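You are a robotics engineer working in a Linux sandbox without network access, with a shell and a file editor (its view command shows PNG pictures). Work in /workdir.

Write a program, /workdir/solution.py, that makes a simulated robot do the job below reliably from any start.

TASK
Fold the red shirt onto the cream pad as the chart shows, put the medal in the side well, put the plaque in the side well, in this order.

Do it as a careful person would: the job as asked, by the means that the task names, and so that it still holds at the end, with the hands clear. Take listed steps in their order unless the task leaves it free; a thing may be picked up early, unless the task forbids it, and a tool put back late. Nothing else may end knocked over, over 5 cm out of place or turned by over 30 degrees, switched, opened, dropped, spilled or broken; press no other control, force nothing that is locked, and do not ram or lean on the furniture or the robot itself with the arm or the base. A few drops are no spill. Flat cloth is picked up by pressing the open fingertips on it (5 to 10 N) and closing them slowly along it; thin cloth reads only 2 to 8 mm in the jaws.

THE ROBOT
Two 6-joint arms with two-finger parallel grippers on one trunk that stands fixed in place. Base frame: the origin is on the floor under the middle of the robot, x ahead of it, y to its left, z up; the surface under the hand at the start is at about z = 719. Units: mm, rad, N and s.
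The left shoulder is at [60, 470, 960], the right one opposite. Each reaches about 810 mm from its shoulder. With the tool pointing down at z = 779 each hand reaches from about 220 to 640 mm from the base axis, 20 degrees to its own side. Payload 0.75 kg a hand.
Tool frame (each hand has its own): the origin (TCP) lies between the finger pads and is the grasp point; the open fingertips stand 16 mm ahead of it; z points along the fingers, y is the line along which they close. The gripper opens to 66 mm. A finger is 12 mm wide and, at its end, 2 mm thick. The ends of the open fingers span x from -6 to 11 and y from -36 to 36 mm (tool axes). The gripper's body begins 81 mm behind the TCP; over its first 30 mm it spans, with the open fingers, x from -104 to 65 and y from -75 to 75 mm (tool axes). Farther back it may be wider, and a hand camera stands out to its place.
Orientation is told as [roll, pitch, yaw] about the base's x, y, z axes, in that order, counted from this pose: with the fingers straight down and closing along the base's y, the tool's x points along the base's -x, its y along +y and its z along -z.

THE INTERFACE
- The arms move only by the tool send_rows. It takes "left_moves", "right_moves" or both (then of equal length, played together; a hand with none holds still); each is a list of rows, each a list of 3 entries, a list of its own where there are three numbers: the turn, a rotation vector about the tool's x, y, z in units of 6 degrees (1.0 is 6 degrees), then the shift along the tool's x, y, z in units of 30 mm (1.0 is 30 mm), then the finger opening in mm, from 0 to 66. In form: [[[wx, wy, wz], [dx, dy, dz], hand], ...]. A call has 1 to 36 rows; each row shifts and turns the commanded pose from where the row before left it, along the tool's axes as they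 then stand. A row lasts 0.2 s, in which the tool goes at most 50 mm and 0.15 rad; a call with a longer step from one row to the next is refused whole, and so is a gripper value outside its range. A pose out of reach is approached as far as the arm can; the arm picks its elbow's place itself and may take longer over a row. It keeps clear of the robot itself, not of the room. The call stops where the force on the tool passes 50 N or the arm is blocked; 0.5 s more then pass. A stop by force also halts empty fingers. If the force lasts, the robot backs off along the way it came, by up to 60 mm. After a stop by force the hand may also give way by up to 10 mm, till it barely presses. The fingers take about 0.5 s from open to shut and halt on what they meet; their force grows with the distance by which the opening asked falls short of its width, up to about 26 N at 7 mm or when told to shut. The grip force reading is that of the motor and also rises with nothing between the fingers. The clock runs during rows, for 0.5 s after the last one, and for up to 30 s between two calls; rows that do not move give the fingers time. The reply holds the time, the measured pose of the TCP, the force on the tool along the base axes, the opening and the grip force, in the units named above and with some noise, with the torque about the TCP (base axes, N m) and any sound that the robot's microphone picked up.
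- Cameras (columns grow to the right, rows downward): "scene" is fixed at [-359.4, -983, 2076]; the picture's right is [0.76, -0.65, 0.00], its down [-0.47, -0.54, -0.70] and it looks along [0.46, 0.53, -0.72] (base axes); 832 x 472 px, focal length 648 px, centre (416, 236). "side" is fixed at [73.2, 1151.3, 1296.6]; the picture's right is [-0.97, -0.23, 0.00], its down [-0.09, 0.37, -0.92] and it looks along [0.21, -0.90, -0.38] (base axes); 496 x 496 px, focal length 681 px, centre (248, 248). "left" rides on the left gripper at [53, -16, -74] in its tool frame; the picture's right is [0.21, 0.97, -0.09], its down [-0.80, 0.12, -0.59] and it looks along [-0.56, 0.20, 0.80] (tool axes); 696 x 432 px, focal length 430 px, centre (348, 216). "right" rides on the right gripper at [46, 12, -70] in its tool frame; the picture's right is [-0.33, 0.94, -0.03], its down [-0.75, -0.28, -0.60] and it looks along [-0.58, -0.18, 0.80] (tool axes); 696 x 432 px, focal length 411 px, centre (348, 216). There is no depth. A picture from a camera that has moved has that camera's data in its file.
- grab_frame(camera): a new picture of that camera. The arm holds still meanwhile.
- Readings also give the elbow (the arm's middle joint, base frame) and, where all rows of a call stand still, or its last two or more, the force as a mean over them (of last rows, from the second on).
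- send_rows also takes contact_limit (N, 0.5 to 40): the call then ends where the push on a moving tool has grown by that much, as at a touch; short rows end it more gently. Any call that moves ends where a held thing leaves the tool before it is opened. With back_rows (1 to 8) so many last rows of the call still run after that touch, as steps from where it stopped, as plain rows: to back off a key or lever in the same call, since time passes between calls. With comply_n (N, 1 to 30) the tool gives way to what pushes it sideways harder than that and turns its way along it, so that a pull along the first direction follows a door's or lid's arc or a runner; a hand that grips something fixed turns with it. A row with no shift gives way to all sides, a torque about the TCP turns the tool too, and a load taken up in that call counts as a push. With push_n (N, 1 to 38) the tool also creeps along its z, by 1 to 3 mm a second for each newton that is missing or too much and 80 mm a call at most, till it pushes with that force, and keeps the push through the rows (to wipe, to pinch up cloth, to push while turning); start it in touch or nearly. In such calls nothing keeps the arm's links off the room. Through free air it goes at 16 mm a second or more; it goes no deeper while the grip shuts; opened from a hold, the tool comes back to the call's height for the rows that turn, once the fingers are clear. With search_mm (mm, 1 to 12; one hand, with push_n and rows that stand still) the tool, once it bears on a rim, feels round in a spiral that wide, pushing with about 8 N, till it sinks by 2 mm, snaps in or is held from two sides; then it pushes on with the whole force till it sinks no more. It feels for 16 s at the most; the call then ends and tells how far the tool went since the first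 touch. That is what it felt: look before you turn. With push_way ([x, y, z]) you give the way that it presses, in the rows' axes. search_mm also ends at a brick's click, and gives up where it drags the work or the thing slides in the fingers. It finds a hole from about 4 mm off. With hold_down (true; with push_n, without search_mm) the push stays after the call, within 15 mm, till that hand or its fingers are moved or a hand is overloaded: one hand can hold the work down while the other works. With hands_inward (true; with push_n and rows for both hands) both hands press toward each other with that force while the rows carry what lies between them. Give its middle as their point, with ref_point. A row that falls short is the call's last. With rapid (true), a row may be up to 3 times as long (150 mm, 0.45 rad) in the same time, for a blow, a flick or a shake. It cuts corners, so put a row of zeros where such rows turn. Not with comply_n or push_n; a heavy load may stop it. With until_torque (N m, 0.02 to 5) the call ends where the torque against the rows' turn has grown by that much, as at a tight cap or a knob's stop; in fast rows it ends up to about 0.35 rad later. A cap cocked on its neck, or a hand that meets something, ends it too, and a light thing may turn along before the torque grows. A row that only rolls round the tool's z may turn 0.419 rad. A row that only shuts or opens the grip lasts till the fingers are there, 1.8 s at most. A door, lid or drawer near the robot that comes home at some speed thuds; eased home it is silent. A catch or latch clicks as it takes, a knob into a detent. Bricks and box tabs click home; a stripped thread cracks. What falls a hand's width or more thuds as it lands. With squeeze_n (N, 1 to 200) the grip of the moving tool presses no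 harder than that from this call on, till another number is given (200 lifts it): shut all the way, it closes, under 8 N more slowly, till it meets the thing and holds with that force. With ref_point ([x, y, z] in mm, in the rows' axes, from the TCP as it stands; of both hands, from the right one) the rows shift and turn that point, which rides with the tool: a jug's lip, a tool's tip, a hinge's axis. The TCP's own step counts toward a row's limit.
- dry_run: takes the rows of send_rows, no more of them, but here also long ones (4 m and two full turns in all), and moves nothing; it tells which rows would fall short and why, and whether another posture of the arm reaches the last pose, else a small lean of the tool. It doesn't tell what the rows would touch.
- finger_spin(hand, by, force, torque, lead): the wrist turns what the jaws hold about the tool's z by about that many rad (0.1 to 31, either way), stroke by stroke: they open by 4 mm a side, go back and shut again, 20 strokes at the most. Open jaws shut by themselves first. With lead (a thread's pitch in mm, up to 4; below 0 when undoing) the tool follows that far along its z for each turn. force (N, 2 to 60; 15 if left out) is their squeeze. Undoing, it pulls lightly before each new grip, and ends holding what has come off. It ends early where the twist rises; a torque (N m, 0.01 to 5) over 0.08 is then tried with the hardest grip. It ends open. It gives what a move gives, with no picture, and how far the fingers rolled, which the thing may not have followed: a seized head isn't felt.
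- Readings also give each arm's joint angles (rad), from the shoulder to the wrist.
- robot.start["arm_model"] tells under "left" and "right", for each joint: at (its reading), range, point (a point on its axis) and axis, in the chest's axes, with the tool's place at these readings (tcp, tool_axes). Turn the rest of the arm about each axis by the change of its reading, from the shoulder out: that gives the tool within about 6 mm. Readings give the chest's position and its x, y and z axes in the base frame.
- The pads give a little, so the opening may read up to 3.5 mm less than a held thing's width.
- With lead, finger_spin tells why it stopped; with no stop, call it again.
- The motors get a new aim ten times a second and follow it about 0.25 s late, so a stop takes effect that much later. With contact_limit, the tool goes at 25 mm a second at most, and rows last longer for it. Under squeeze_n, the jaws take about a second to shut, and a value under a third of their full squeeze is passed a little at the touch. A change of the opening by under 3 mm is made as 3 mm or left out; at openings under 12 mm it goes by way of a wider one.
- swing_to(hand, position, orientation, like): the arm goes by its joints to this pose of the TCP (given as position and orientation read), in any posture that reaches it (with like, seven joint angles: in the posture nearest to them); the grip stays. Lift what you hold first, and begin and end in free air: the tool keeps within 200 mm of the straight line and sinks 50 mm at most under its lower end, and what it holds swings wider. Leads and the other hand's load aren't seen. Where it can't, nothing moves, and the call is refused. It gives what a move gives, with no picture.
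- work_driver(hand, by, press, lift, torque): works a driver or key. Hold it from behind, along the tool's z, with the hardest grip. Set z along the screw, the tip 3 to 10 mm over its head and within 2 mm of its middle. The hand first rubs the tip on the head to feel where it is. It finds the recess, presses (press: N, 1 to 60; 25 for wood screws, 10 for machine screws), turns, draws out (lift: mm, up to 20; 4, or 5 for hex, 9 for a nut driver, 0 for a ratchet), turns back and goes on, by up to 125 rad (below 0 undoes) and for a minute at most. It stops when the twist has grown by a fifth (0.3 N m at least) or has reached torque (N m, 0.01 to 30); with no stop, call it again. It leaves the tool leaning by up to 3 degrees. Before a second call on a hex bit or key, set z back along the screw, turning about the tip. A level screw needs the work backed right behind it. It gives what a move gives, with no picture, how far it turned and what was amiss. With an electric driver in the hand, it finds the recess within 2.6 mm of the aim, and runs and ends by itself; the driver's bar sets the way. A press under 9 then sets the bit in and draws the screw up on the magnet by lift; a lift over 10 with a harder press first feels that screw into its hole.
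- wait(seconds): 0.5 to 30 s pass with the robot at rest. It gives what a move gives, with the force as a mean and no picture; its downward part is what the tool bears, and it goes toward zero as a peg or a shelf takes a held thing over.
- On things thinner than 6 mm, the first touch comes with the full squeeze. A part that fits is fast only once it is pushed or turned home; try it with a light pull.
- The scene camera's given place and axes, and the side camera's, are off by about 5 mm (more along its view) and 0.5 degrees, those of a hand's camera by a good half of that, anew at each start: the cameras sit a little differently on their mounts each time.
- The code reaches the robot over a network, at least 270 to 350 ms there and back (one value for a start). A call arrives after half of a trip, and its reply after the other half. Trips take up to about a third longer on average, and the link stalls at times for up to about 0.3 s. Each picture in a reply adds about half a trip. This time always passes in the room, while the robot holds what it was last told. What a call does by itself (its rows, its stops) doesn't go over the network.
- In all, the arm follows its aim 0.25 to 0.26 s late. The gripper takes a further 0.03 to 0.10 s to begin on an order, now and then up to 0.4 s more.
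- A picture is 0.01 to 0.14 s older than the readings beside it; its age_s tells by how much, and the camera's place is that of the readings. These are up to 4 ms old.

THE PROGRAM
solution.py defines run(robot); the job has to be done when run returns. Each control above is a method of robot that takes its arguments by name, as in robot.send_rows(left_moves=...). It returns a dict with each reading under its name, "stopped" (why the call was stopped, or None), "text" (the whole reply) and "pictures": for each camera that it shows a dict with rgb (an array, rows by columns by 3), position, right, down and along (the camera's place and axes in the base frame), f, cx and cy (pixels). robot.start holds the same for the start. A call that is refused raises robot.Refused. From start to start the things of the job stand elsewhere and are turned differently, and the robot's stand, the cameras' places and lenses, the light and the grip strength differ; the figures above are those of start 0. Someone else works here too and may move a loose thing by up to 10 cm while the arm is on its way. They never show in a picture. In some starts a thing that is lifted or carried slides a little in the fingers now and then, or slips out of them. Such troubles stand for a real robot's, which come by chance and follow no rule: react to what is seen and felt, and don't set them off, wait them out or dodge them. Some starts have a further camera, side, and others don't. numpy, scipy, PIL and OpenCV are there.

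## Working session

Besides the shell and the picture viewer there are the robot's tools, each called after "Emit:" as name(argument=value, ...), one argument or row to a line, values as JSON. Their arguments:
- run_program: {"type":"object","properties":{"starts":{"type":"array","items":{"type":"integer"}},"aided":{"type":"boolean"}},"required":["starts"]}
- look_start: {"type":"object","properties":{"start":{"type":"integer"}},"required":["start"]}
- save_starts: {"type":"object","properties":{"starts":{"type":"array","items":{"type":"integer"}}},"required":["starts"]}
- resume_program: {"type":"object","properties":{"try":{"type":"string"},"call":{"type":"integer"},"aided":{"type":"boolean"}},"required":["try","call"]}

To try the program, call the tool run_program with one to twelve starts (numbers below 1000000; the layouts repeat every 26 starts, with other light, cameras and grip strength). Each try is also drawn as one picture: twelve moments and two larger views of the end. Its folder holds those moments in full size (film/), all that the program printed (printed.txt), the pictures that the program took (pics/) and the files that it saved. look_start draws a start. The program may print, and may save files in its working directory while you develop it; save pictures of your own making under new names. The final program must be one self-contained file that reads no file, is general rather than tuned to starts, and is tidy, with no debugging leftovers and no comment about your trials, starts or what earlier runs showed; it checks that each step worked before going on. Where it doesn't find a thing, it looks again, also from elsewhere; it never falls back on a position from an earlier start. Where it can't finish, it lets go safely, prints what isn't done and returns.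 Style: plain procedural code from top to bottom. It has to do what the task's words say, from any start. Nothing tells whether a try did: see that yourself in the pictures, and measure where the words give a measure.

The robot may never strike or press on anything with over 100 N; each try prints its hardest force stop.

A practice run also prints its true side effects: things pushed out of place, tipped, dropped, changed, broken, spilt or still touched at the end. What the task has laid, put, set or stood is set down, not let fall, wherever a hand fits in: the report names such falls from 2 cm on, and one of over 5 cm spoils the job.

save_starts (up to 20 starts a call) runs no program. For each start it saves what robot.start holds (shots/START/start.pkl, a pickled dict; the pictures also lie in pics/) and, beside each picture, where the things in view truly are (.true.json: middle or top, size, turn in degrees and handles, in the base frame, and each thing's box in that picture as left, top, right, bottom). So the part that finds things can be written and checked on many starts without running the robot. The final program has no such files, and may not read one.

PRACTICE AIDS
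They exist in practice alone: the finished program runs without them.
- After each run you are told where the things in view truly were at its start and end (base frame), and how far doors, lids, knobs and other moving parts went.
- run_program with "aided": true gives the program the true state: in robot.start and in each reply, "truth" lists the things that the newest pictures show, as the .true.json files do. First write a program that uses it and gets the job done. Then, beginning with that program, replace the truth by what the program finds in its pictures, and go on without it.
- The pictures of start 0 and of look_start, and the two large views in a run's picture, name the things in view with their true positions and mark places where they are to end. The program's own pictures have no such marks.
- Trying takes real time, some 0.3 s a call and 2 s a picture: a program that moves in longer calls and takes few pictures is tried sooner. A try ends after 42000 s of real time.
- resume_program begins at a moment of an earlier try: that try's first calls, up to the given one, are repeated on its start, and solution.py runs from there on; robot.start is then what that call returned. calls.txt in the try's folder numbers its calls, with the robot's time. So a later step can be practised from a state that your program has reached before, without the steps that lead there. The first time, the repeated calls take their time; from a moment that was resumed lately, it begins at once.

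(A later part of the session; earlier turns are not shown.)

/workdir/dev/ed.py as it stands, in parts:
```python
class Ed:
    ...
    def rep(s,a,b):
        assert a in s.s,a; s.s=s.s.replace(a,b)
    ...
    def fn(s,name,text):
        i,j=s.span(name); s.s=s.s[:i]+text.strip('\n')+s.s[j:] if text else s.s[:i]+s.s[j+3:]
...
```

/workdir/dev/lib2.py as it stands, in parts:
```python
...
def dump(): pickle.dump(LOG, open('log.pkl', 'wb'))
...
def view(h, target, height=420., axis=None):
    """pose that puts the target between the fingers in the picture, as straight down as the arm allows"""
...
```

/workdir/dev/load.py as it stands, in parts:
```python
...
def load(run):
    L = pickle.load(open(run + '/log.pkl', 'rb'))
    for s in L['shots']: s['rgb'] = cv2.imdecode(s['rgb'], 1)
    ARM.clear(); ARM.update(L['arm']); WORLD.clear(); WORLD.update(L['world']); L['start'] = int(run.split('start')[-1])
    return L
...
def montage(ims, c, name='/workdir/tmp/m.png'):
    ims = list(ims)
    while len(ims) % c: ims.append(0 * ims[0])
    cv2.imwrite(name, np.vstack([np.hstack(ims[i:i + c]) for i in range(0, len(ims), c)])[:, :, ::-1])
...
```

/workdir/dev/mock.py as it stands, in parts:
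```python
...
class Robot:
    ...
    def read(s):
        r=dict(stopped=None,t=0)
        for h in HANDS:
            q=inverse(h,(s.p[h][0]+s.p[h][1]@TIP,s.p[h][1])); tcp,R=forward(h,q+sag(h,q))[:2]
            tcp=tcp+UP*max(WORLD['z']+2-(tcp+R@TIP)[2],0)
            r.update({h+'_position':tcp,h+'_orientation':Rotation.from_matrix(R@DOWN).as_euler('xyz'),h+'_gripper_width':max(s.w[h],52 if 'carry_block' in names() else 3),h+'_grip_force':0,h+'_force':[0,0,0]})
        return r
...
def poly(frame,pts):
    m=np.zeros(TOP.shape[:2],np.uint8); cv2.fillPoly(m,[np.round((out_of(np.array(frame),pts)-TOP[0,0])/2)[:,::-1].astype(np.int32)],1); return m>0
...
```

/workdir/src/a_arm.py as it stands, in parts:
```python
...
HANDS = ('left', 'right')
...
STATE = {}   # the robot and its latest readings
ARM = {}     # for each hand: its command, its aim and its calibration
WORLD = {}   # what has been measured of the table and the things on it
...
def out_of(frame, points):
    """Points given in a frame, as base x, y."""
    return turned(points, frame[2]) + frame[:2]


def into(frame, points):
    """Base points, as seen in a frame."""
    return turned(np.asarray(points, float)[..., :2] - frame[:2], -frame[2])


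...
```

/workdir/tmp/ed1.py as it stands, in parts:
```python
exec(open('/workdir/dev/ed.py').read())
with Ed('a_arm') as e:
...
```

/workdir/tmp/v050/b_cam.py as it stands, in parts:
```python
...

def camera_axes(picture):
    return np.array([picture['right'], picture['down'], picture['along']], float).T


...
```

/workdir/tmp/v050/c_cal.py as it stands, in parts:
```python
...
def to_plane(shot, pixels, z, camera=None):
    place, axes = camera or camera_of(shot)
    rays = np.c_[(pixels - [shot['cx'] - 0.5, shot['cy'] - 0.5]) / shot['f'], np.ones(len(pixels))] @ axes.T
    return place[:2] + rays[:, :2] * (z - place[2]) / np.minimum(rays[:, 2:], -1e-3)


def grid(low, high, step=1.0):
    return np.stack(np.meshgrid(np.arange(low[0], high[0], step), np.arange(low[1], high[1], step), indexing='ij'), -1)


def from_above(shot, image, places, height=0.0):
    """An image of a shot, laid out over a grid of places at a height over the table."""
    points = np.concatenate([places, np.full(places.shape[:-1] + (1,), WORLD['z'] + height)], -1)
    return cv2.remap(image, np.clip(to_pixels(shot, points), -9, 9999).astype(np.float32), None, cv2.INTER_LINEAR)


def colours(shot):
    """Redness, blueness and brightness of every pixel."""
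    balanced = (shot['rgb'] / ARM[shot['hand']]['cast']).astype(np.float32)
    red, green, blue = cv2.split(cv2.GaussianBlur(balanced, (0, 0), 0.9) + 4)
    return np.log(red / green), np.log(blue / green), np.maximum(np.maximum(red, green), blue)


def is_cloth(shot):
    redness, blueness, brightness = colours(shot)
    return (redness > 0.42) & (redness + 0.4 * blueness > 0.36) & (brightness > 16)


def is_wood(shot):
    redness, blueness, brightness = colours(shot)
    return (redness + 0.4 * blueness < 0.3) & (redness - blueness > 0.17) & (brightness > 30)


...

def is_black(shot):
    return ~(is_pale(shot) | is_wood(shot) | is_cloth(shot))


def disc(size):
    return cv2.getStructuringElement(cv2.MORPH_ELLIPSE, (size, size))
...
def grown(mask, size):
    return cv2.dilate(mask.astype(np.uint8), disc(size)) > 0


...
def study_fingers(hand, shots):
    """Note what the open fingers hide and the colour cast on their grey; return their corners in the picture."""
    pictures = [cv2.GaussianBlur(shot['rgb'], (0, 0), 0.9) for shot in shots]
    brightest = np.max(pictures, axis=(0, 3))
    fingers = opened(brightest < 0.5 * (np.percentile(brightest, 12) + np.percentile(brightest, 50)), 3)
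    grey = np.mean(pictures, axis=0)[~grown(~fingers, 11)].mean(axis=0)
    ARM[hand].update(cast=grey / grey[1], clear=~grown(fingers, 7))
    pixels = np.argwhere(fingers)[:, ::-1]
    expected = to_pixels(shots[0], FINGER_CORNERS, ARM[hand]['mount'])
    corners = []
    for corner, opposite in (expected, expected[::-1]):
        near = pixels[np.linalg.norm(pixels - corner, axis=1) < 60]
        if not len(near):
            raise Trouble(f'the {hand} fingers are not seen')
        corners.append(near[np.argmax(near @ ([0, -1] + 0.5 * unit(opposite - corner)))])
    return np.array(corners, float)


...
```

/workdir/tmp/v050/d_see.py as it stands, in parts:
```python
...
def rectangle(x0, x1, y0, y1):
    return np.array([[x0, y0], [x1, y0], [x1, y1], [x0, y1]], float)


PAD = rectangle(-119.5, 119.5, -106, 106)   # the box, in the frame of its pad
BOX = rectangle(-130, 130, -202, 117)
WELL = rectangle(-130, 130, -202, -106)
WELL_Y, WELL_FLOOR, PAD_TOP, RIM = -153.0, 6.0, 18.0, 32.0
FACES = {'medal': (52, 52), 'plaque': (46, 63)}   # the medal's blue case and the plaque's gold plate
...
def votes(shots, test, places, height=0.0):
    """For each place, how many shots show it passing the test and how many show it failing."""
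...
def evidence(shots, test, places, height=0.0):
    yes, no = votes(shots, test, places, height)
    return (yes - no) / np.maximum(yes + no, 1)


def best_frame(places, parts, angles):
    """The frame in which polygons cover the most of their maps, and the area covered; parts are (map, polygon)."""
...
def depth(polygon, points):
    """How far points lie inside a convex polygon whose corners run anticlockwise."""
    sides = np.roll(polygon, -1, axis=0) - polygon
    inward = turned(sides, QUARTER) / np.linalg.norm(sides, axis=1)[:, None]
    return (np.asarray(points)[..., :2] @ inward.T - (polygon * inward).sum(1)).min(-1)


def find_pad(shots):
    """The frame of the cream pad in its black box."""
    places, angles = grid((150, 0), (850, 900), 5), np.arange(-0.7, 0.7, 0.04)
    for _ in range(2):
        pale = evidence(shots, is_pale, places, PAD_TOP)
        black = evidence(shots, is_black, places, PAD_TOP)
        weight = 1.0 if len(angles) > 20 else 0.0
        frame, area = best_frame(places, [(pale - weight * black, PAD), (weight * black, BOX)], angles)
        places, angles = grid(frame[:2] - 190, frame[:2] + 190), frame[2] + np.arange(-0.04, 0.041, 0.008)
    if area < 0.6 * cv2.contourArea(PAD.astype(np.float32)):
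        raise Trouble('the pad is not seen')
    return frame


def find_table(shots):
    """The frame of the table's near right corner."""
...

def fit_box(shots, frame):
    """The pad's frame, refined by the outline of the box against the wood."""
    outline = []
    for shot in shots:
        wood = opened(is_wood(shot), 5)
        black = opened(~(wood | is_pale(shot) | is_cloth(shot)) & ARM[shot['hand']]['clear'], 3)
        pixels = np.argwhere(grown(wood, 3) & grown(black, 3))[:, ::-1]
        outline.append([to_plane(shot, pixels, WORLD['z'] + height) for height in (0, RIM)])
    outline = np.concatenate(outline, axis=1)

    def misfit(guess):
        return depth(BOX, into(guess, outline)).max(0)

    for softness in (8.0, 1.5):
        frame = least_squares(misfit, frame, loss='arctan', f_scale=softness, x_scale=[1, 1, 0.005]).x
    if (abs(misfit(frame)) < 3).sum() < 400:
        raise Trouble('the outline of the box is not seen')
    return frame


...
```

```bash
cd /workdir && cat dev/build.sh dev/build2.sh dev/final.sh dev/hooks.py dev/ed.py dev/load.py dev/r.py dev/h.py dev/e.sh dev/w.sh; ls runs | tail -40; df -h /workdir | tail -1
```

```text
cd /workdir; cat $(ls src/*.py | grep -v z_run) ${1:-src/z_run.py} dev/hooks.py > solution.py; python3 -m py_compile solution.py && python3 -m pyflakes solution.py 2>/dev/null; wc -l solution.py
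cd /workdir; grep -v "^        put_in_well" src/z_run.py > tmp/main.py; cat tmp/variants.py >> tmp/main.py; sh dev/build.sh tmp/main.py
cd /workdir; cat src/*.py | grep -v '#DEV$' > solution.py; python3 -m py_compile solution.py; grep -n "say(\|V('\|truth" solution.py; wc -l solution.py; awk 'length>130' solution.py | wc -l


# ======== development hooks
import pickle, time, traceback, sys
np.set_printoptions(precision=2, suppress=True, linewidth=220)
OUT = open('out.txt', 'w'); DEV = dict(n=0, t0=time.time(), shots=[], truth={})
def say(*a): print(*a, file=OUT, flush=True)
def stage(): return '/'.join(f.name for f in traceback.extract_stack() if f.name in globals() and f.name not in ('run', 'fold_shirt', 'attempt', 'run0', 'stage', 'follow', 'photograph', 'photograph0'))
class Spy:
    def __init__(s, robot): s.r = robot; s.start = robot.start; s.Refused = robot.Refused; s.note(robot.start)
    def note(s, r):
        for t in r.get('truth', []): DEV['truth'][t['name']] = t
    def send_rows(s, **kw):
        try: r = s.r.send_rows(**kw)
        except s.Refused as e: say('REFUSED', e); raise
        DEV['n'] += 1; s.note(r); return r
    def grab_frame(s, **kw):
        r = s.r.grab_frame(**kw); DEV['n'] += 1; s.note(r); return r
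def extra(r): return {k: v for k, v in r.items() if k not in ('truth', 'text', 'pictures', 't', 'stopped', 'arm_model') and not k.startswith(('left_', 'right_', 'chest')) and 'allow' not in k}
def shirt_truth():
    t = DEV['truth'].get('red shirt')
    return '' if not t else 'S ' + str(np.array(t['own_corners'] + [t['neck']]).astype(int).tolist()).replace(' ', '') + ' top %d' % t['top_z']
def truth_corners():
    t = DEV['truth'].get('red shirt')
    return np.array(t['own_corners'] + [t['neck']])[:, :2] if t else np.zeros((5, 2))
MEDALS = [(260,-348),(426,-229),(433,-235),(348,-421),(336,-367),(268,-232),(609,-136),(244,-200),(324,-254),(394,-269),(409,-233),(304,-270),(425,-251),(380,-294),(281,-328),(306,-320),(363,-279),(444,-271),(453,-220),(324,-362),(351,-366),(275,-448),(222,-353),(405,-309),(389,-242),(331,-306)]
def LAYOUT():
    if 'layout' not in WORLD:
        t = [t for t in STATE['robot'].start.get('truth', []) if t['name'] == 'medal']
        WORLD['layout'] = int(np.linalg.norm(np.array(MEDALS) - t[0]['centre'][:2], axis=1).argmin()) if t else -1
    return WORLD['layout']
def resume(robot, run, n):
    L = pickle.load(open(f'/workdir/runs/{run}/log.pkl', 'rb')); s = [s for s in L['shots'] if s['n'] == n][0]
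    STATE.update(robot=robot, readings=robot.start); WORLD.update(s['world']); DEV['n'] = n; DEV['truth'].update(s['truth'])
    for h in HANDS: ARM[h] = dict(s['arm'][h], clear=L['arm'][h]['clear'])
    if 'left_position' not in robot.start: move({h: aim(h) for h in HANDS})
follow0 = follow
def follow(paths, **kw):
    try: follow0(paths, **kw)
    finally:
        r = STATE['readings']
        say('#%d t%.0f r%d' % (DEV['n'], r['t'], time.time() - DEV['t0']), stage(), *['| %s %s e%s F%s w%.1f' % (h[0], (true_pose(h)[0] - WORLD['z'] * UP).round().astype(int), (true_pose(h)[0] - aim(h)[0]).round().astype(int), np.round(r[h + '_force']).astype(int), width(h)) for h in paths], str(extra(r) or '')[:200])
photograph0 = photograph
def photograph(hand):
    shot = photograph0(hand)
    DEV['shots'].append(dict(shot, rgb=cv2.imencode('.png', shot['rgb'])[1], stage=stage(), n=DEV['n'], truth=dict(DEV['truth']), world=dict(WORLD), arm={h: {k: v for k, v in ARM[h].items() if k != 'clear'} for h in HANDS}))
    say('#%d shot %d' % (DEV['n'], len(DEV['shots']) - 1), hand, stage(), shirt_truth() if 'survey' not in stage() else '')
    return shot
run0 = run
def run(robot):
    try: run0(Spy(robot))
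    except Exception: say(traceback.format_exc()); print('crashed')
    finally: pickle.dump(dict(shots=DEV['shots'], arm=ARM, world=WORLD, truth=DEV['truth']), open('log.pkl', 'wb'))
class Ed:
    def __init__(s,name): s.p='/workdir/src/'+name+'.py' if '/' not in name else '/workdir/'+name; s.s=open(s.p).read()
    def __enter__(s): return s
    def __exit__(s,e,*a):
        if e is None: open(s.p,'w').write(s.s.rstrip('\n')+'\n')
    def rep(s,a,b):
        assert a in s.s,a; s.s=s.s.replace(a,b)
    def span(s,name):
        i=s.s.index('\ndef '+name+'(')+1; j=s.s.find('\n\n\n',i); return i,(j if j>0 else len(s.s))
    def fn(s,name,text):
        i,j=s.span(name); s.s=s.s[:i]+text.strip('\n')+s.s[j:] if text else s.s[:i]+s.s[j+3:]
    def after(s,name,text):
        i,j=s.span(name); s.s=s.s[:j].rstrip('\n')+'\n\n\n'+text.strip('\n')+s.s[j:]
    def cut(s,a,b,text):
        i=s.s.index(a); j=s.s.index(b,i); s.s=s.s[:i]+text+s.s[j:]
import glob, pickle, sys, time, json
for f in sorted(glob.glob('/workdir/src/*.py')): exec(compile(open(f).read(), f, 'exec'))
np.set_printoptions(precision=1, suppress=True, linewidth=200)
def load(run):
    L = pickle.load(open(run + '/log.pkl', 'rb'))
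    for s in L['shots']: s['rgb'] = cv2.imdecode(s['rgb'], 1)
    ARM.clear(); ARM.update(L['arm']); WORLD.clear(); WORLD.update(L['world']); L['start'] = int(run.split('start')[-1])
    return L
def runs(pat): return sorted(sum([glob.glob(f'/workdir/runs/{p}' + ('' if 'start' in p else '_*')) for p in pat.split(',')], []), key=lambda r: (r.split('_start')[0], int(r.split('start')[-1])))
def label(im, t): cv2.putText(im, str(t), (4, 16), 0, 0.55, (0, 255, 255), 2, cv2.LINE_AA); return im
def montage(ims, c, name='/workdir/tmp/m.png'):
    ims = list(ims)
    while len(ims) % c: ims.append(0 * ims[0])
    cv2.imwrite(name, np.vstack([np.hstack(ims[i:i + c]) for i in range(0, len(ims), c)])[:, :, ::-1])
def loadcal(r):
    L=load(r); A,W=pickle.load(open(r+'/cal.pkl','rb')); ARM.update(A); WORLD.update(W); return L
class Map:
    def __init__(s,shots,lo,hi,step,height=0):
        s.P=grid(lo,hi,step); s.hi=s.P[-1,-1]; s.step=step; a=0; w=1e-6
        for sh in shots:
            k=from_above(sh,ARM[sh['hand']]['clear'].astype(np.float32),s.P,height)[...,None]
            a=a+k*from_above(sh,(sh['rgb']/ARM[sh['hand']]['cast']).astype(np.float32),s.P,height); w=w+k
        s.im=(255*np.clip(a/w/200,0,1)**.8).astype(np.uint8)[::-1,::-1].copy()
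    def px(s,p): return np.round((s.hi-np.asarray(p,float)[...,:2])/s.step)[...,::-1].astype(np.int32)
    def poly(s,p,c=(0,255,255),closed=True): cv2.polylines(s.im,[s.px(p).reshape(-1,1,2).copy()],closed,c,1,cv2.LINE_AA); return s
    def dots(s,ps,c=(0,255,0),r=2):
        for p in s.px(np.atleast_2d(ps)): cv2.circle(s.im,tuple(int(v) for v in p),r,c,-1)
        return s
    def lab(s,t): return label(s.im,t)
def groups(L,pat):
    import re
    G=[]; last=None
    for s in L['shots']:
        if '_cloth/look' in s['stage']:
            if last is None or last['stage']!=s['stage'] or s['n']-last['n']>4: G.append([])
            G[-1].append(s); last=s
        else: last=None
    return [g for g in G if re.search(pat,g[0]['stage'])]
def tc(g):
    t=g[-1]['truth']['red shirt']; return np.array(t['own_corners']+[t['neck']])[:,:2]
# r.py runs [size cols]: end-state metrics and pictures in the pad frame
exec(open('/workdir/dev/load.py').read())
a=sys.argv; ims=[]; S=int(a[2]) if len(a)>2 else 320
for r in runs(a[1]):
    L=load(r); g=[s for s in L['shots'] if 'centre_on' in s['stage'] or 'check_shirt' in s['stage']]
    g=[s for s in g if '_cloth/look' in s['stage']]
    if not g: print(r[-12:],'none'); continue
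    g=[s for s in g if g[-1]['n']-s['n']<5]; WORLD.update(g[-1]['world']); pad=WORLD['pad']; t=g[-1]['truth'].get('red shirt')
    G=grid((-150,-150),(150,150)); pl=out_of(pad,G)
    m=ndimage.binary_fill_holes(blobs(opened(evidence(g,is_cloth,pl,PAD_TOP+14)>0,3))[0]); P=G[m].astype(np.float32)
    (cx,cy),(w,h),an=cv2.minAreaRect(P); an=np.radians(an)
    if abs(wrap(an,np.pi))>np.pi/4: w,h=h,w
    an=wrap(an,QUARTER)
    fr,size=fit_rectangle(cloth_map(g,PAD_TOP+14)[0],pad[2]); f=np.r_[into(pad,fr),fr[2]-pad[2]]; Q=into(f,P)
    out=np.r_[Q.max(0)-size/2,-Q.min(0)-size/2]
    edges=np.r_[P.max(0)-[110,90],-P.min(0)-[110,90]]
    print('%4d hull %3dx%3d c(%3d,%3d) a%3d fill %.2f | med %3dx%3d c(%3d,%3d) a%3d out(far,l,near,r) %s | vs target %s'%(L['start'],w,h,cx,cy,np.degrees(an),m.sum()/w/h,*size,*f[:2],np.degrees(f[2]),out.astype(int),edges.astype(int)),
      '| N %s top %d'%(into(fr,t['neck']).astype(int),t['top_z']-WORLD['z']-PAD_TOP) if t else '')
    GG=grid((-150,-150),(150,150),300/S)[:S,:S]; sh=g[0]
    im=from_above(sh,(sh['rgb']/ARM[sh['hand']]['cast']).astype(np.float32),out_of(pad,GG),PAD_TOP+14)
    im=(255*np.clip(im/200,0,1)**.9).astype(np.uint8); k=S/300
    cv2.rectangle(im,(int(60*k),int(40*k)),(int(240*k),int(260*k)),(0,255,255),1)
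    ims.append(label(im[::-1,::-1].copy(),'%d %dx%d'%(L['start'],w,h)))
montage(ims,int(a[3]) if len(a)>3 else 6)
# h.py runs stage-regex cols size : cropped mosaics (auto scale) of the see_cloth groups whose stage matches
exec(open('/workdir/dev/load.py').read())
import re
a=sys.argv; ims=[]; S=int(a[4])
for r in runs(a[1]):
    L=load(r); G=[]; last=None
    for s in L['shots']:
        if '_cloth/look' in s['stage']:
            if last is None or last['stage']!=s['stage'] or s['n']-last['n']>4: G.append([])
            G[-1].append(s); last=s
        else: last=None
    G=[g for g in G if re.search(a[2],g[0]['stage'])]
    for g in eval('G['+(a[5] if len(a)>5 else ':')+']'):
        t=g[-1]['truth'].get('red shirt'); WORLD.update(g[-1]['world']); P=TOP[cloth_map(g,10)[0]]
        if not len(P): continue
        c=(P.min(0)+P.max(0))/2; half=max(np.ptp(P,axis=0).max()/2+15,160); h=35 if into(WORLD['pad'],c)[1]>-150 else 8
        m=Map(g,c-half,c+half-.01,2*half/S,h).poly(out_of(WORLD['pad'],PAD))
        if t: m.dots(t['own_corners']+[t['neck']])
        ims.append(m.lab('%d #%d %s'%(L['start'],g[-1]['n'],g[0]['stage'].split('/')[0][:12])))
montage(ims,int(a[3])); print(len(ims))
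# e.sh run [regex]: key lines and the end of crashed logs
for d in $(ls -d /workdir/runs/$1* | sort -t t -k3 -n); do echo "== ${d##*/} $(grep -o ' r[0-9]* ' $d/out.txt | tail -1)"; [ -n "$2" ] && grep -E "^($2)" $d/out.txt | sed 's/\.0\b//g; s/, /,/g; s/  */ /g' | cut -c1-200; grep -q Traceback $d/out.txt && (grep -B2 -m1 Traceback $d/out.txt | head -2 | cut -c1-260; grep -v '^$' $d/out.txt | tail -1 | cut -c1-200); done; true
# w.sh run: pinch widths by stage
for d in $(ls -d /workdir/runs/$1* | sort -t t -k3 -n); do echo "${d##*t} $(grep -E '/pinch \|' $d/out.txt | sed -E 's/^#[0-9]+ t[0-9]+ r[0-9]+ ([a-z_]{1,9})[a-z_\/]* /\1:/; s/\| ([lr]) \[[^w]*w/\1/g; s/ //g' | awk -F: '{printf "%s%s", ($1==p ? ">" : " "$1":"), $2; p=$1}')"; done
048_start17
048_start20
048_start22
048_start24
048_start3
048_start5
048_start7
048_start8
049_start10
049_start17
049_start262
049_start264
049_start266
049_start269
049_start271
049_start273
049_start274
049_start275
049_start276
049_start278
050_start289
050_start296
050_start303
050_start305
050_start306
050_start307
050_start308
050_start309
050_start310
050_start311
051_start289
051_start312
051_start315
051_start317
051_start319
051_start321
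051_start331
051_start332
051_start334
051_start336
/dev/vda        252G  8.4G   73G  11% /
```

```bash
cd /workdir && cat > dev/col.py <<'EOF'
exec(open('/workdir/dev/load.py').read())
import os
seen={}
for r in sorted(glob.glob('/workdir/runs/0[345]*'))[::-1]:
    st=int(r.split('start')[-1])
    if st in seen or not os.path.exists(r+'/log.pkl'): continue
    try: L=load(r)
    except Exception as e: continue
    S=[s for s in L['shots'] if 'survey' in s['stage']]
    if len(S)!=14 or 'table' not in WORLD: continue
    seen[st]=r
    nxt=L['shots'][14]; WORLD.update(nxt['world'])
    pickle.dump(dict(run=r,start=st,shots=[dict(s,rgb=cv2.imencode('.png',s['rgb'])[1]) for s in S],arm=dict(ARM),world=dict(WORLD),truth=nxt['truth']),open(f'/workdir/tmp/sv/{st}.pkl','wb'))
print(len(seen),sorted(seen))
EOF
mkdir -p tmp/sv; time python3 dev/col.py
```

```text
40 [0, 1, 3, 5, 7, 8, 10, 12, 17, 20, 22, 24, 262, 264, 266, 269, 271, 273, 274, 275, 276, 278, 289, 296, 303, 305, 306, 307, 308, 309, 310, 311, 315, 317, 319, 321, 331, 332, 334, 336]
real	0m26.009s
user	0m23.808s
sys	0m1.120s
```

```bash
cd /workdir && cat > dev/col2.py <<'EOF'
exec(open('/workdir/dev/load.py').read())
import os
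np.set_printoptions(precision=2)
def sv(f):
    D=pickle.load(open(f,'rb'))
    for s in D['shots']: s['rgb']=cv2.imdecode(s['rgb'],1)
    ARM.clear(); ARM.update(D['arm']); WORLD.clear(); WORLD.update(D['world']); return D
if __name__=='__main__':
  for f in sorted(glob.glob('tmp/sv/*.pkl'),key=lambda f:int(f[7:-4])):
    D=sv(f); S=D['shots']
    def med(s,pl,h):
        ok=from_above(s,ARM[s['hand']]['clear'].astype(np.float32),pl,h)>.99
        v=from_above(s,s['rgb'].astype(np.float32),pl,h)[ok]+4
        m=np.median(v,0); return np.log(m[0]/m[1]),np.log(m[2]/m[1]),m.max()
    pad=WORLD['pad']
    p=med(S[0],out_of(pad,grid((-100,-90),(100,90),4)),18)
    w=med(S[2],out_of(pad,grid((-100,-330),(130,-230),4)),0)
    b=med(S[2],out_of(pad,grid((-100,-180),(100,-125),4)),6)
    rim=med(S[2],out_of(pad,grid((-100,-199),(100,-195),1)),32)
    c=np.log(ARM['left']['cast']) if 'cast' in ARM['left'] else np.zeros(3)
    f=lambda v:'%5.2f %5.2f %3d'%tuple(v)
    print('%3d'%D['start'],'fing %5.2f %5.2f'%(c[0],c[2]),'| pad',f(p),'| wood',f(w),'| well',f(b),'| rim',f(rim),'| wood-pad %.2f %.2f %.2f'%(w[0]-p[0],w[1]-p[1],w[2]/p[2]),'pad-fing %.2f'%(p[0]-p[1]-c[0]+c[2]))
EOF
python3 dev/col2.py
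```

```text
  0 fing  0.06 -0.10 | pad  0.07 -0.09 117 | wood  0.14 -0.54 118 | well  0.03  0.06  43 | rim  0.02  0.05  45 | wood-pad 0.07 -0.45 1.01 pad-fing 0.00
  1 fing  0.07 -0.13 | pad  0.03 -0.10 122 | wood  0.19 -0.31 125 | well  0.01 -0.00  50 | rim  0.01  0.00  53 | wood-pad 0.15 -0.21 1.02 pad-fing -0.05
  3 fing  0.06 -0.15 | pad  0.06 -0.14 139 | wood  0.20 -0.48 120 | well  0.04 -0.02  42 | rim  0.03 -0.01  43 | wood-pad 0.14 -0.34 0.86 pad-fing -0.00
  5 fing  0.11 -0.13 | pad  0.09 -0.14 150 | wood  0.22 -0.67 157 | well  0.03  0.01  32 | rim  0.04  0.01  41 | wood-pad 0.12 -0.53 1.05 pad-fing -0.01
  7 fing  0.18 -0.01 | pad  0.15 -0.01 153 | wood  0.34 -0.26 174 | well  0.12  0.10  55 | rim  0.11  0.10  53 | wood-pad 0.19 -0.25 1.14 pad-fing -0.03
  8 fing  0.13 -0.19 | pad  0.09 -0.16 159 | wood  0.14 -0.65 160 | well  0.07 -0.05  63 | rim  0.08 -0.05  67 | wood-pad 0.04 -0.48 1.00 pad-fing -0.07
 10 fing -0.02 -0.06 | pad -0.00 -0.08 136 | wood  0.09 -0.69 129 | well -0.03  0.06  48 | rim -0.03  0.06  51 | wood-pad 0.10 -0.61 0.95 pad-fing 0.03
 12 fing -0.01  0.05 | pad -0.00  0.02 141 | wood  0.06 -0.44 116 | well -0.05  0.17  34 | rim -0.06  0.16  39 | wood-pad 0.06 -0.46 0.82 pad-fing 0.04
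 17 fing  0.17 -0.00 | pad  0.13 -0.01 172 | wood  0.27 -0.39 152 | well  0.10  0.10  53 | rim  0.10  0.10  53 | wood-pad 0.13 -0.38 0.88 pad-fing -0.02
 20 fing  0.06  0.11 | pad  0.06  0.03 140 | wood  0.29 -0.32 121 | well  0.03  0.18  43 | rim  0.03  0.18  46 | wood-pad 0.23 -0.35 0.87 pad-fing 0.08
 22 fing -0.04 -0.00 | pad -0.02 -0.05 124 | wood  0.05 -0.42 122 | well -0.05  0.08  45 | rim -0.06  0.09  47 | wood-pad 0.07 -0.37 0.99 pad-fing 0.06
 24 fing  0.19 -0.09 | pad  0.14 -0.09 135 | wood  0.27 -0.63 141 | well  0.11  0.03  39 | rim  0.11  0.05  42 | wood-pad 0.13 -0.54 1.04 pad-fing -0.06
262 fing  0.06 -0.17 | pad  0.03 -0.14 173 | wood  0.22 -0.63 188 | well  0.01 -0.04  54 | rim  0.01 -0.02  61 | wood-pad 0.19 -0.49 1.09 pad-fing -0.05
264 fing  0.07 -0.19 | pad  0.05 -0.15 158 | wood  0.11 -0.52 128 | well  0.04 -0.02  55 | rim  0.03 -0.02  57 | wood-pad 0.07 -0.37 0.82 pad-fing -0.07
266 fing  0.06 -0.02 | pad  0.06 -0.05 137 | wood  0.16 -0.37 149 | well  0.02  0.06  54 | rim  0.02  0.06  58 | wood-pad 0.10 -0.32 1.09 pad-fing 0.03
269 fing -0.12 -0.10 | pad -0.08 -0.12 125 | wood  0.05 -0.64  90 | well -0.11  0.02  38 | rim -0.12  0.03  41 | wood-pad 0.13 -0.52 0.72 pad-fing 0.06
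271 fing  0.20 -0.13 | pad  0.16 -0.08 152 | wood  0.19 -0.67 149 | well  0.15  0.03  52 | rim  0.15  0.04  54 | wood-pad 0.03 -0.59 0.98 pad-fing -0.09
273 fing  0.07 -0.10 | pad  0.04 -0.12 179 | wood  0.15 -0.47 128 | well  0.02  0.01  55 | rim  0.02  0.01  56 | wood-pad 0.11 -0.35 0.72 pad-fing -0.01
274 fing  0.08 -0.09 | pad  0.05 -0.13 144 | wood  0.14 -0.61 141 | well  0.03 -0.00  56 | rim  0.03  0.00  59 | wood-pad 0.09 -0.48 0.99 pad-fing 0.00
275 fing -0.07  0.08 | pad -0.04  0.03 132 | wood  0.06 -0.45 126 | well -0.08  0.14  62 | rim -0.07  0.15  64 | wood-pad 0.10 -0.48 0.96 pad-fing 0.08
276 fing -0.08 -0.03 | pad -0.07 -0.06 147 | wood  0.08 -0.19 168 | well -0.10  0.05  62 | rim -0.10  0.06  65 | wood-pad 0.15 -0.13 1.14 pad-fing 0.04
278 fing  0.16 -0.04 | pad  0.13 -0.04 146 | wood  0.31 -0.33 104 | well  0.08  0.07  40 | rim  0.08  0.07  41 | wood-pad 0.19 -0.29 0.71 pad-fing -0.03
289 fing  0.06 -0.21 | pad  0.05 -0.19 174 | wood  0.06 -0.88 142 | well  0.04 -0.10  68 | rim  0.03 -0.07  59 | wood-pad 0.01 -0.69 0.81 pad-fing -0.03
296 fing  0.06 -0.14 | pad  0.04 -0.14 123 | wood  0.11 -0.37 136 | well  0.02 -0.00  46 | rim  0.02 -0.01  48 | wood-pad 0.07 -0.23 1.11 pad-fing -0.02
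303 fing -0.02 -0.12 | pad -0.03 -0.12 131 | wood  0.13 -0.39 123 | well -0.04  0.03  41 | rim -0.05  0.01  42 | wood-pad 0.16 -0.27 0.93 pad-fing -0.02
305 fing -0.03 -0.12 | pad -0.01 -0.11 140 | wood  0.04 -0.73 124 | well -0.04  0.01  61 | rim -0.05  0.01  62 | wood-pad 0.05 -0.62 0.88 pad-fing 0.01
306 fing -0.02  0.01 | pad  0.01 -0.03 126 | wood  0.10 -0.43  99 | well -0.04  0.11  39 | rim -0.03  0.11  42 | wood-pad 0.09 -0.40 0.78 pad-fing 0.08
307 fing  0.03 -0.05 | pad  0.05 -0.03 160 | wood  0.16 -0.47 157 | well  0.01  0.06  59 | rim  0.01  0.05  61 | wood-pad 0.11 -0.43 0.98 pad-fing 0.01
308 fing -0.13  0.02 | pad -0.09 -0.04 143 | wood -0.08 -0.47 117 | well -0.12  0.11  47 | rim -0.13  0.12  47 | wood-pad 0.01 -0.42 0.81 pad-fing 0.11
309 fing  0.06 -0.06 | pad  0.07 -0.08 141 | wood  0.27 -0.35 132 | well  0.04  0.04  52 | rim  0.04  0.05  53 | wood-pad 0.20 -0.27 0.94 pad-fing 0.03
310 fing  0.02  0.03 | pad  0.03  0.01 152 | wood  0.12 -0.35 135 | well -0.02  0.11  54 | rim -0.02  0.12  57 | wood-pad 0.09 -0.35 0.89 pad-fing 0.03
311 fing  0.03 -0.15 | pad  0.03 -0.13 151 | wood  0.11 -0.66 170 | well  0.00 -0.01  54 | rim  0.01  0.00  58 | wood-pad 0.08 -0.53 1.13 pad-fing -0.03
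315 fing -0.00 -0.08 | pad -0.00 -0.10 162 | wood  0.01 -0.44 118 | well -0.00  0.03  50 | rim -0.02  0.04  46 | wood-pad 0.01 -0.33 0.73 pad-fing 0.03
317 fing  0.00  0.05 | pad  0.02 -0.00 156 | wood  0.06 -0.58 145 | well -0.04  0.13  44 | rim -0.04  0.13  54 | wood-pad 0.04 -0.58 0.93 pad-fing 0.07
319 fing  0.08 -0.03 | pad  0.05 -0.04 141 | wood  0.17 -0.38 163 | well  0.02  0.06  57 | rim  0.02  0.07  50 | wood-pad 0.12 -0.34 1.16 pad-fing -0.02
321 fing  0.09 -0.05 | pad  0.05 -0.07 147 | wood  0.20 -0.47 101 | well  0.03  0.06  40 | rim  0.02  0.06  41 | wood-pad 0.15 -0.40 0.69 pad-fing -0.03
331 fing  0.07 -0.16 | pad  0.06 -0.17 144 | wood  0.14 -0.50 121 | well  0.05 -0.03  59 | rim  0.05 -0.02  58 | wood-pad 0.08 -0.33 0.84 pad-fing -0.01
332 fing  0.02 -0.04 | pad  0.03 -0.09 148 | wood  0.05 -0.63 109 | well  0.00  0.05  42 | rim -0.00  0.07  48 | wood-pad 0.01 -0.55 0.74 pad-fing 0.06
334 fing  0.06 -0.06 | pad  0.06 -0.06 149 | wood  0.18 -0.45 123 | well  0.02  0.04  43 | rim  0.01  0.05  44 | wood-pad 0.11 -0.39 0.82 pad-fing -0.01
336 fing -0.01  0.02 | pad  0.00 -0.03 177 | wood  0.13 -0.39 156 | well -0.03  0.09  58 | rim -0.04  0.10  63 | wood-pad 0.13 -0.36 0.88 pad-fing 0.06
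```

```bash
cd /workdir && cat > tmp/t.py <<'EOF'
exec(open('/workdir/dev/load.py').read())
np.set_printoptions(precision=2)
L=load('runs/051_start312'); S=L['shots']; print(len(S),ARM['left']['cast'],ARM['right']['cast'])
ims=[]
for k in (0,2,4,6,8,1):
    im=S[k]['rgb'].copy(); m=ARM[S[k]['hand']]['clear']; im[grown(m,3)&~m]=(0,255,0); ims.append(cv2.resize(im,None,fx=.7,fy=.7,interpolation=cv2.INTER_AREA))
montage(ims,3)
s=S[0]['rgb'].astype(float)+4
for r in range(20,300,50): print(' | '.join('%5.2f %5.2f %3d'%(np.log(m[0]/m[1]),np.log(m[2]/m[1]),m.max()) for m in [s[r-3:r+4,c-3:c+4].mean((0,1)) for c in range(20,696,90)]))
EOF
python3 tmp/t.py
```

```text
14 [1.22 1.   0.75] [1.03 1.   0.86]
 0.10  0.08 138 |  0.04  0.05  34 |  0.20 -0.39 140 |  0.05 -0.08  71 |  0.20 -0.40 111 |  0.21 -0.44  67 |  0.23 -0.57 138 |  0.23 -0.58 139
 0.17 -0.32 166 |  0.17 -0.33 166 |  0.18 -0.36 167 |  0.15 -0.21 122 |  0.16 -0.22 159 |  0.12 -0.08  45 |  0.24 -0.52 134 |  0.23 -0.52 136
 0.16 -0.32 172 |  0.18 -0.35 171 |  0.19 -0.36 168 |  0.14 -0.20 124 |  0.16 -0.21 158 |  0.12 -0.08  50 |  0.22 -0.46 160 |  0.23 -0.48 158
 0.16 -0.29 118 |  0.09 -0.16  36 |  0.19 -0.35 168 |  0.15 -0.20 124 |  0.16 -0.20 149 |  0.13 -0.09  56 |  0.24 -0.48 160 |  0.23 -0.48 160
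 0.09 -0.14  35 |  0.15 -0.28  26 |  0.17 -0.34 187 |  0.15 -0.20 122 |  0.16 -0.21 151 |  0.13 -0.21  34 |  0.22 -0.44 159 |  0.23 -0.45 147
 0.13 -0.20  22 |  0.02 -0.12  18 |  0.17 -0.33 187 |  0.13 -0.16  48 |  0.15 -0.14  80 |  0.20 -0.35  90 |  0.14 -0.23  30 |  0.22 -0.45 152
```

View /workdir/tmp/m.png

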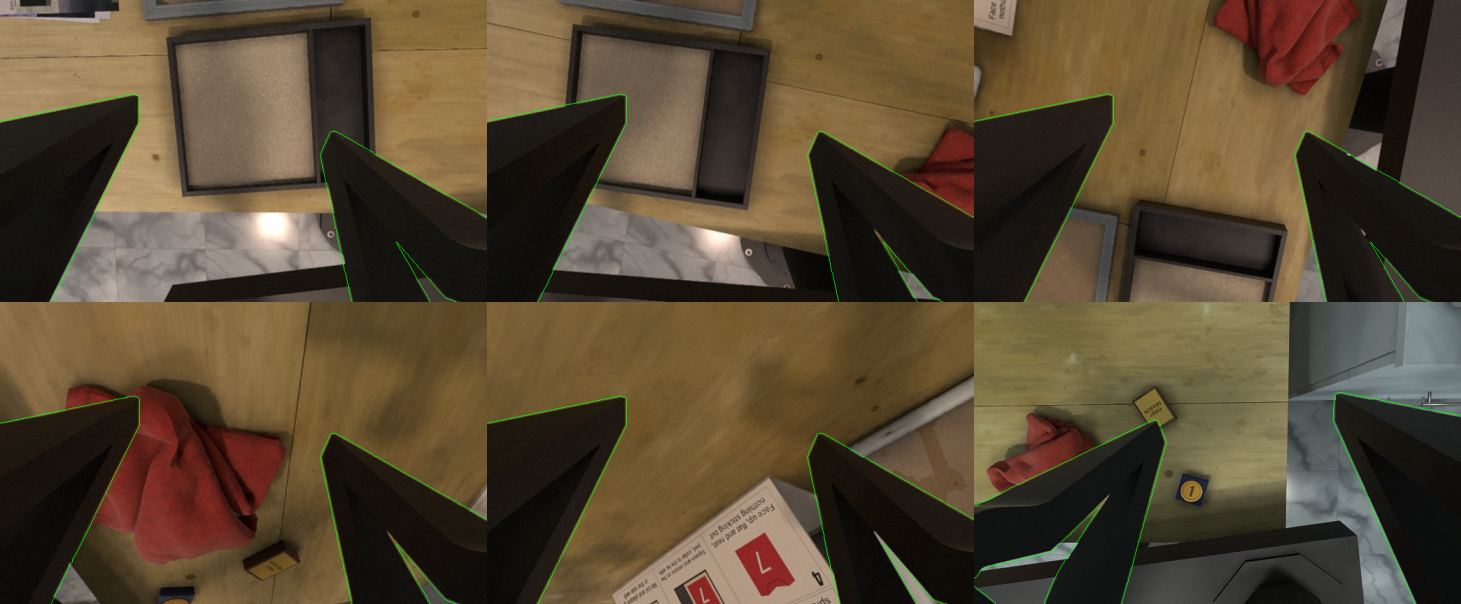

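```bash
cd /workdir && mkdir -p tmp/v051 && cp src/*.py tmp/v051/ && cat > tmp/e.py <<'EOF'
exec(open('/workdir/dev/ed.py').read())
with Ed('c_cal') as e:
    e.fn('colours','''
def colours(shot):
    """Redness, blueness and brightness of every pixel."""
    balanced = np.maximum((shot['rgb'] + SRGB_TOE) / ARM[shot['hand']]['cast'] - SRGB_TOE, 0).astype(np.float32)
    red, green, blue = cv2.split(cv2.GaussianBlur(balanced, (0, 0), 0.9) + 4)
    return np.log(red / green), np.log(blue / green), np.maximum(np.maximum(red, green), blue)
''')
    e.fn('is_pale','')
    e.fn('is_black','''
def is_black(shot):
    redness, blueness, brightness = colours(shot)
    return (redness - blueness < 0.15) & (brightness < 0.6 * np.percentile(brightness[ARM[shot['hand']]['clear']], 75))
''')
    e.rep("grey = np.mean(pictures, axis=0)[~grown(~fingers, 11)].mean(axis=0)","grey = np.mean(pictures, axis=0)[~grown(~fingers, 11)].mean(axis=0) + SRGB_TOE")
with Ed('b_cam') as e:
    e.rep("cameras\n\ndef camera_axes","cameras\n\nSRGB_TOE = 14.0   # added to a pixel's value, it makes a colour cast a plain factor\n\n\ndef camera_axes")
with Ed('d_see') as e:
    e.rep("WELL = rectangle(-130, 130, -202, -106)\n","AROUND_BOX = rectangle(-150, 150, -235, 150)\n")
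    e.fn('find_pad','''
def find_box(shots):
    """Roughly the frame of the pad, from the black rim and well round it; None if they are not in view."""
    places = grid((100, -100), (850, 900), 4)
    black = evidence(shots, is_black, places, RIM - 5)
    frame, area = best_frame(places, [(1.5 * black, BOX), (-1.3 * black, PAD), (-0.5 * black, AROUND_BOX)], np.arange(-0.8, 0.8, 0.03))
    STATE['score'] = area  #DEV
    return frame if area > 30000 else None
''')
    e.fn('fit_box','''
def fit_box(shots, frame):
    """The pad's frame, refined by the outline of the box."""
    outline = []
    for shot in shots:
        black = cv2.GaussianBlur(is_black(shot).astype(np.float32), (0, 0), 1.2)
        border = (abs(black - 0.5) < 0.25) & ARM[shot['hand']]['clear'] & ~grown(is_cloth(shot), 9)
        pixels, inward = np.argwhere(border)[:, ::-1], np.dstack(np.gradient(black))[border][:, ::-1]
        foot, top, within = (to_plane(shot, pixels + step * inward, WORLD['z'] + z) for step, z in ((0, 0), (0, RIM), (4, RIM)))
        outer = depth(BOX, into(frame, within)) > depth(BOX, into(frame, top)) + 0.5
        outline.append([foot[outer], top[outer]])
    outline = np.concatenate(outline, axis=1)
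    for softness in (5.0, 1.5):
        frame = least_squares(lambda guess: depth(BOX, into(guess, outline)).max(0), frame, loss='arctan', f_scale=softness,
                              x_scale=[1, 1, 0.005]).x
    STATE['inliers'] = (abs(depth(BOX, into(frame, outline)).max(0)) < 3).sum()  #DEV
    return frame
''')
EOF
python3 tmp/e.py; cat > tmp/t.py <<'EOF'
exec(open('/workdir/dev/col2.py').read().split("if __name__")[0])
np.set_printoptions(precision=1)
for f in sorted(glob.glob('tmp/sv/*.pkl'),key=lambda f:int(f[7:-4])):
    D=sv(f); S=D['shots']
    for k,h in enumerate(HANDS): study_fingers(h,S[k::2])
    pad=WORLD['pad']; t0=time.time(); fr=find_box(S[:6:2]); sc=STATE['score']; t1=time.time()-t0
    ff=fit_box(S[:6:2],fr); tb=find_table(S[:6])
    e={h:ARM[h]['error'] for h in HANDS}; z=WORLD['z']
    for h in HANDS: ARM[h]['error']=np.zeros(12)
    WORLD['z']=719; f0=find_box(S[:6:2])
    print('%3d'%D['start'],'score %d'%sc,(fr-pad)*[1,1,57.3],(ff-pad)*[1,1,57.3],STATE['inliers'],'raw %d'%STATE['score'],None if f0 is None else (f0-pad)*[1,1,57.3],'table',(tb-WORLD['table'])*[1,1,57.3],'%.1fs'%t1)
EOF
python3 tmp/t.py
```

```text
  0 score 56900 [ 1.2 -0.4 -0.3] [ 0.   0.6 -0. ] 3318 raw 50358 [-18.8 -16.4   1.4] table [-0.4  0.2  0. ] 0.9s
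  1 score 56942 [0.6 0.  0.3] [-1.4  0.2  0.3] 2881 raw 53375 [ 4.6 -4.   0.3] table [ 1.1 -1.9  0.3] 0.9s
  3 score 53532 [ 1.5 -1.9 -0.4] [-0.4 -1.2  0. ] 2732 raw 44984 [33.5 22.1  3. ] table [-0.7 -0.5  0. ] 0.9s
  5 score 55938 [ 0.6 -1.8 -0.3] [ 0.7  0.3 -0.1] 2125 raw 45194 [12.6 34.2 -2. ] table [-0.7 -0.3  0. ] 0.9s
  7 score 54807 [-0.6 -1.4 -0. ] [ 0.2 -0.4 -0.2] 1932 raw 51544 [-8.6 -9.4 -0. ] table [-0.6 -0.1  0. ] 0.9s
  8 score 54539 [ 1.6 -2.3  1.1] [-0.5 -0.1  0.1] 2149 raw 49386 [ 9.6 21.7  1.1] table [0. 0. 0.] 0.7s
 10 score 53217 [ 0.6 -1.   0.9] [0.9 0.9 0.2] 1989 raw 44831 [-15.4 -29.    0.9] table [ 0.1 -0.5  0. ] 1.0s
 12 score 52127 [ 0.8 -2.8 -0.7] [-0.1 -0.1  0.1] 2579 raw 48514 [-11.2  21.2   1. ] table [ 0.2 -0.   0. ] 1.0s
 17 score 55771 [-1.  -4.4  1.2] [ 1.  -3.9  0.1] 2189 raw 54431 [-1.   3.6 -2.2] table [-0.2 -0.1  0. ] 0.9s
 20 score 58056 [-0.2 -1.5  0.4] [ 0.3  0.  -0.1] 2533 raw 38418 [-36.2 -61.5  -1.3] table [ 0.1 -0.2  0. ] 0.9s
 22 score 56542 [-1.3 -1.5  0.7] [-0.  -0.1  0.1] 3955 raw 46370 [  2.7 -13.5   2.4] table [-0.  -0.1  0. ] 0.8s
 24 score 53479 [1.9 1.5 0.1] [ 1.  -1.3 -0.1] 2143 raw 43821 [-22.1  -2.5   3.5] table [-0.9 -1.1  0. ] 0.9s
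262 score 54677 [ 0.5 -1.6  1.2] [ 0.1 -0.8  0.1] 2477 raw 42223 [ -3.5 -33.6   1.2] table [-0.8 -0.5  0. ] 0.9s
264 score 47980 [-2.8  0.5  0.3] [-1.4  0.   0.2] 3096 raw 43054 [-18.8  16.5  -3.2] table [ 0.  -0.5  0. ] 0.8s
266 score 55817 [-0.4 -1.3 -0.3] [-0.6 -1.4  0.3] 2187 raw 46048 [-0.4 22.7  1.4] table [-0.5 -0.3  0. ] 0.9s
269 score 58370 [ 1.4  0.  -0. ] [-0.4 -0.   0. ] 3275 raw 49135 [13.4 36.  -0. ] table [0. 0. 0.] 0.9s
271 score 57193 [-1.9  2.   0.3] [-0.8  0.1  0.1] 3698 raw 51667 [ 18.1 -10.    2. ] table [-0.6 -0.4  0. ] 0.9s
273 score 52495 [-0.3 -1.5  0.5] [-2.2 -0.7  0.5] 2898 raw 48580 [-8.3 -9.5  2.3] table [-0.5 -1.2  0. ] 1.0s
274 score 53619 [ 0.4 -2.7 -0.7] [-0.9 -0.2  0.1] 2770 raw 45572 [ 16.4 -18.7   2.8] table [-0.2 -0.4  0. ] 0.8s
275 score 52237 [-0.8 -1.8  1. ] [-0.  -0.5 -0. ] 2799 raw 49450 [-0.8 -5.8 -0.7] table [0.2 0.3 0. ] 0.9s
276 score 53230 [-2.4  1.   0.9] [-1.2 -0.3  0.4] 2829 raw 47125 [13.6 13.   0.9] table [0.3 0.4 0. ] 0.9s
278 score 56872 [ 1.5 -1.2  0.2] [-0.3 -0.3  0.1] 2715 raw 50126 [-6.5 22.8 -1.5] table [-0.9 -0.2  0. ] 0.9s
289 score 54096 [ 1.9 -3.1  1.2] [-0.3  0.   0. ] 2334 raw 42860 [25.9 20.9  2.9] table [-0.4 -0.5  0. ] 0.9s
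296 score 55014 [-1.3 -1.3  1.1] [-1.1 -3.1  1. ] 2136 raw 46722 [ -9.3 -29.3   1.1] table [ 2.4 -0.6  0.3] 0.9s
303 score 52504 [ 2.4 -1.3 -0.6] [ 0.3 -3.5  0.3] 2159 raw 50352 [ 2.4 -1.3 -2.3] table [-0.1  0.7  0. ] 0.9s
305 score 46895 [-0.3 -1.2  1.5] [-1.  -0.5  0.3] 2858 raw 41038 [19.7 -5.2 -0.3] table [-0.2 -0.5  0. ] 0.9s
306 score 58063 [-0.3 -0.1  0.7] [-0.   0.1  0. ] 2836 raw 39472 [-56.3 -52.1   4.1] table [ 0.2 -0.   0. ] 0.9s
307 score 57206 [-0.2 -1.5  0.2] [0.3 0.4 0. ] 3150 raw 48225 [-12.2  26.5   0.2] table [0. 0. 0.] 0.8s
308 score 57137 [ 1.8 -1.7  0.8] [ 0.2 -0.5  0.1] 4296 raw 43712 [ -2.2 -21.7   0.8] table [ 0. -0.  0.] 0.9s
309 score 57188 [-0.5 -2.6  0.3] [-0.4 -0.   0.1] 2812 raw 50618 [ -0.5 -22.6   0.3] table [ 0.  -0.2  0. ] 0.8s
310 score 44161 [0.9 1.8 0.6] [-0.   0.   0.3] 2163 raw 35340 [-7.1 -6.2  2.3] table [-0.3  0.   0. ] 0.8s
311 score 57324 [ 0.3 -2.1 -0.2] [ 0.2 -0.1  0.2] 3024 raw 46660 [ -7.7 -22.1   1.5] table [-0.6 -0.5  0. ] 0.8s
315 score 56985 [ 1.2  0.1 -0.2] [-0.7 -0.7  0.2] 3008 raw 44883 [25.2 20.1  5. ] table [-0.1 -0.2  0. ] 0.8s
317 score 54320 [-0.  -1.8 -0.1] [ 0.1 -0.3  0.1] 2197 raw 42524 [16.  38.2 -1.9] table [-0.2 -0.2  0. ] 0.8s
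319 score 51471 [-1.3 -0.7  0.2] [-0.1 -0.3 -0.1] 2289 raw 47310 [-9.3 -8.7  0.2] table [-0.   0.5  0. ] 0.8s
321 score 59029 [ 1.6 -0.5  0. ] [-0.4 -0.2  0.1] 3766 raw 52627 [ 5.6 35.5  1.7] table [-0. -0.  0.] 0.8s
331 score 51715 [-1.6 -1.1  1.6] [-1.1  0.1  0.1] 2593 raw 46591 [14.4 -5.1 -0.1] table [ 30.9 -11.2   4.6] 0.8s
332 score 57211 [-1.1  0.1  1. ] [0.5 0.2 0.2] 2849 raw 39783 [-57.1 -51.9   2.7] table [-0.6 -0.2  0. ] 0.9s
334 score 56979 [-2.2 -1.2  0.7] [-0.2 -0.2  0. ] 4230 raw 47157 [  1.8 -13.2   2.4] table [-0.4 -0.5  0. ] 0.9s
336 score 52178 [ 0.4 -2.3  0.7] [-0.4 -1.1  0.4] 2328 raw 42946 [-31.6 -10.3   4.1] table [0. 0. 0.] 0.9s
```

```bash
cd /workdir && cat > tmp/t.py <<'EOF'
exec(open('/workdir/dev/col2.py').read().split("if __name__")[0])
np.set_printoptions(precision=1)
ims=[]
for st in (331,276):
    D=sv(f'tmp/sv/{st}.pkl'); S=D['shots']
    for k,h in enumerate(HANDS): study_fingers(h,S[k::2])
    tb=find_table(S[:6])
    m=Map(S[:6],(0,-850),(800,800),2.2).poly(out_of(WORLD['table'],rectangle(0,600,0,1300))).poly(out_of(tb,rectangle(0,600,0,1300)),(0,255,0))
    ims.append(m.lab(st))
    yes,no=votes(S[:6],lambda s:is_wood(s)|is_cloth(s),m.P)
    ims.append(np.repeat((127+127*np.clip(yes-1.5*no,-1,1)).astype(np.uint8)[::-1,::-1,None],3,2))
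montage(ims,2)
EOF
python3 tmp/t.py
```

```text
(no output)
```

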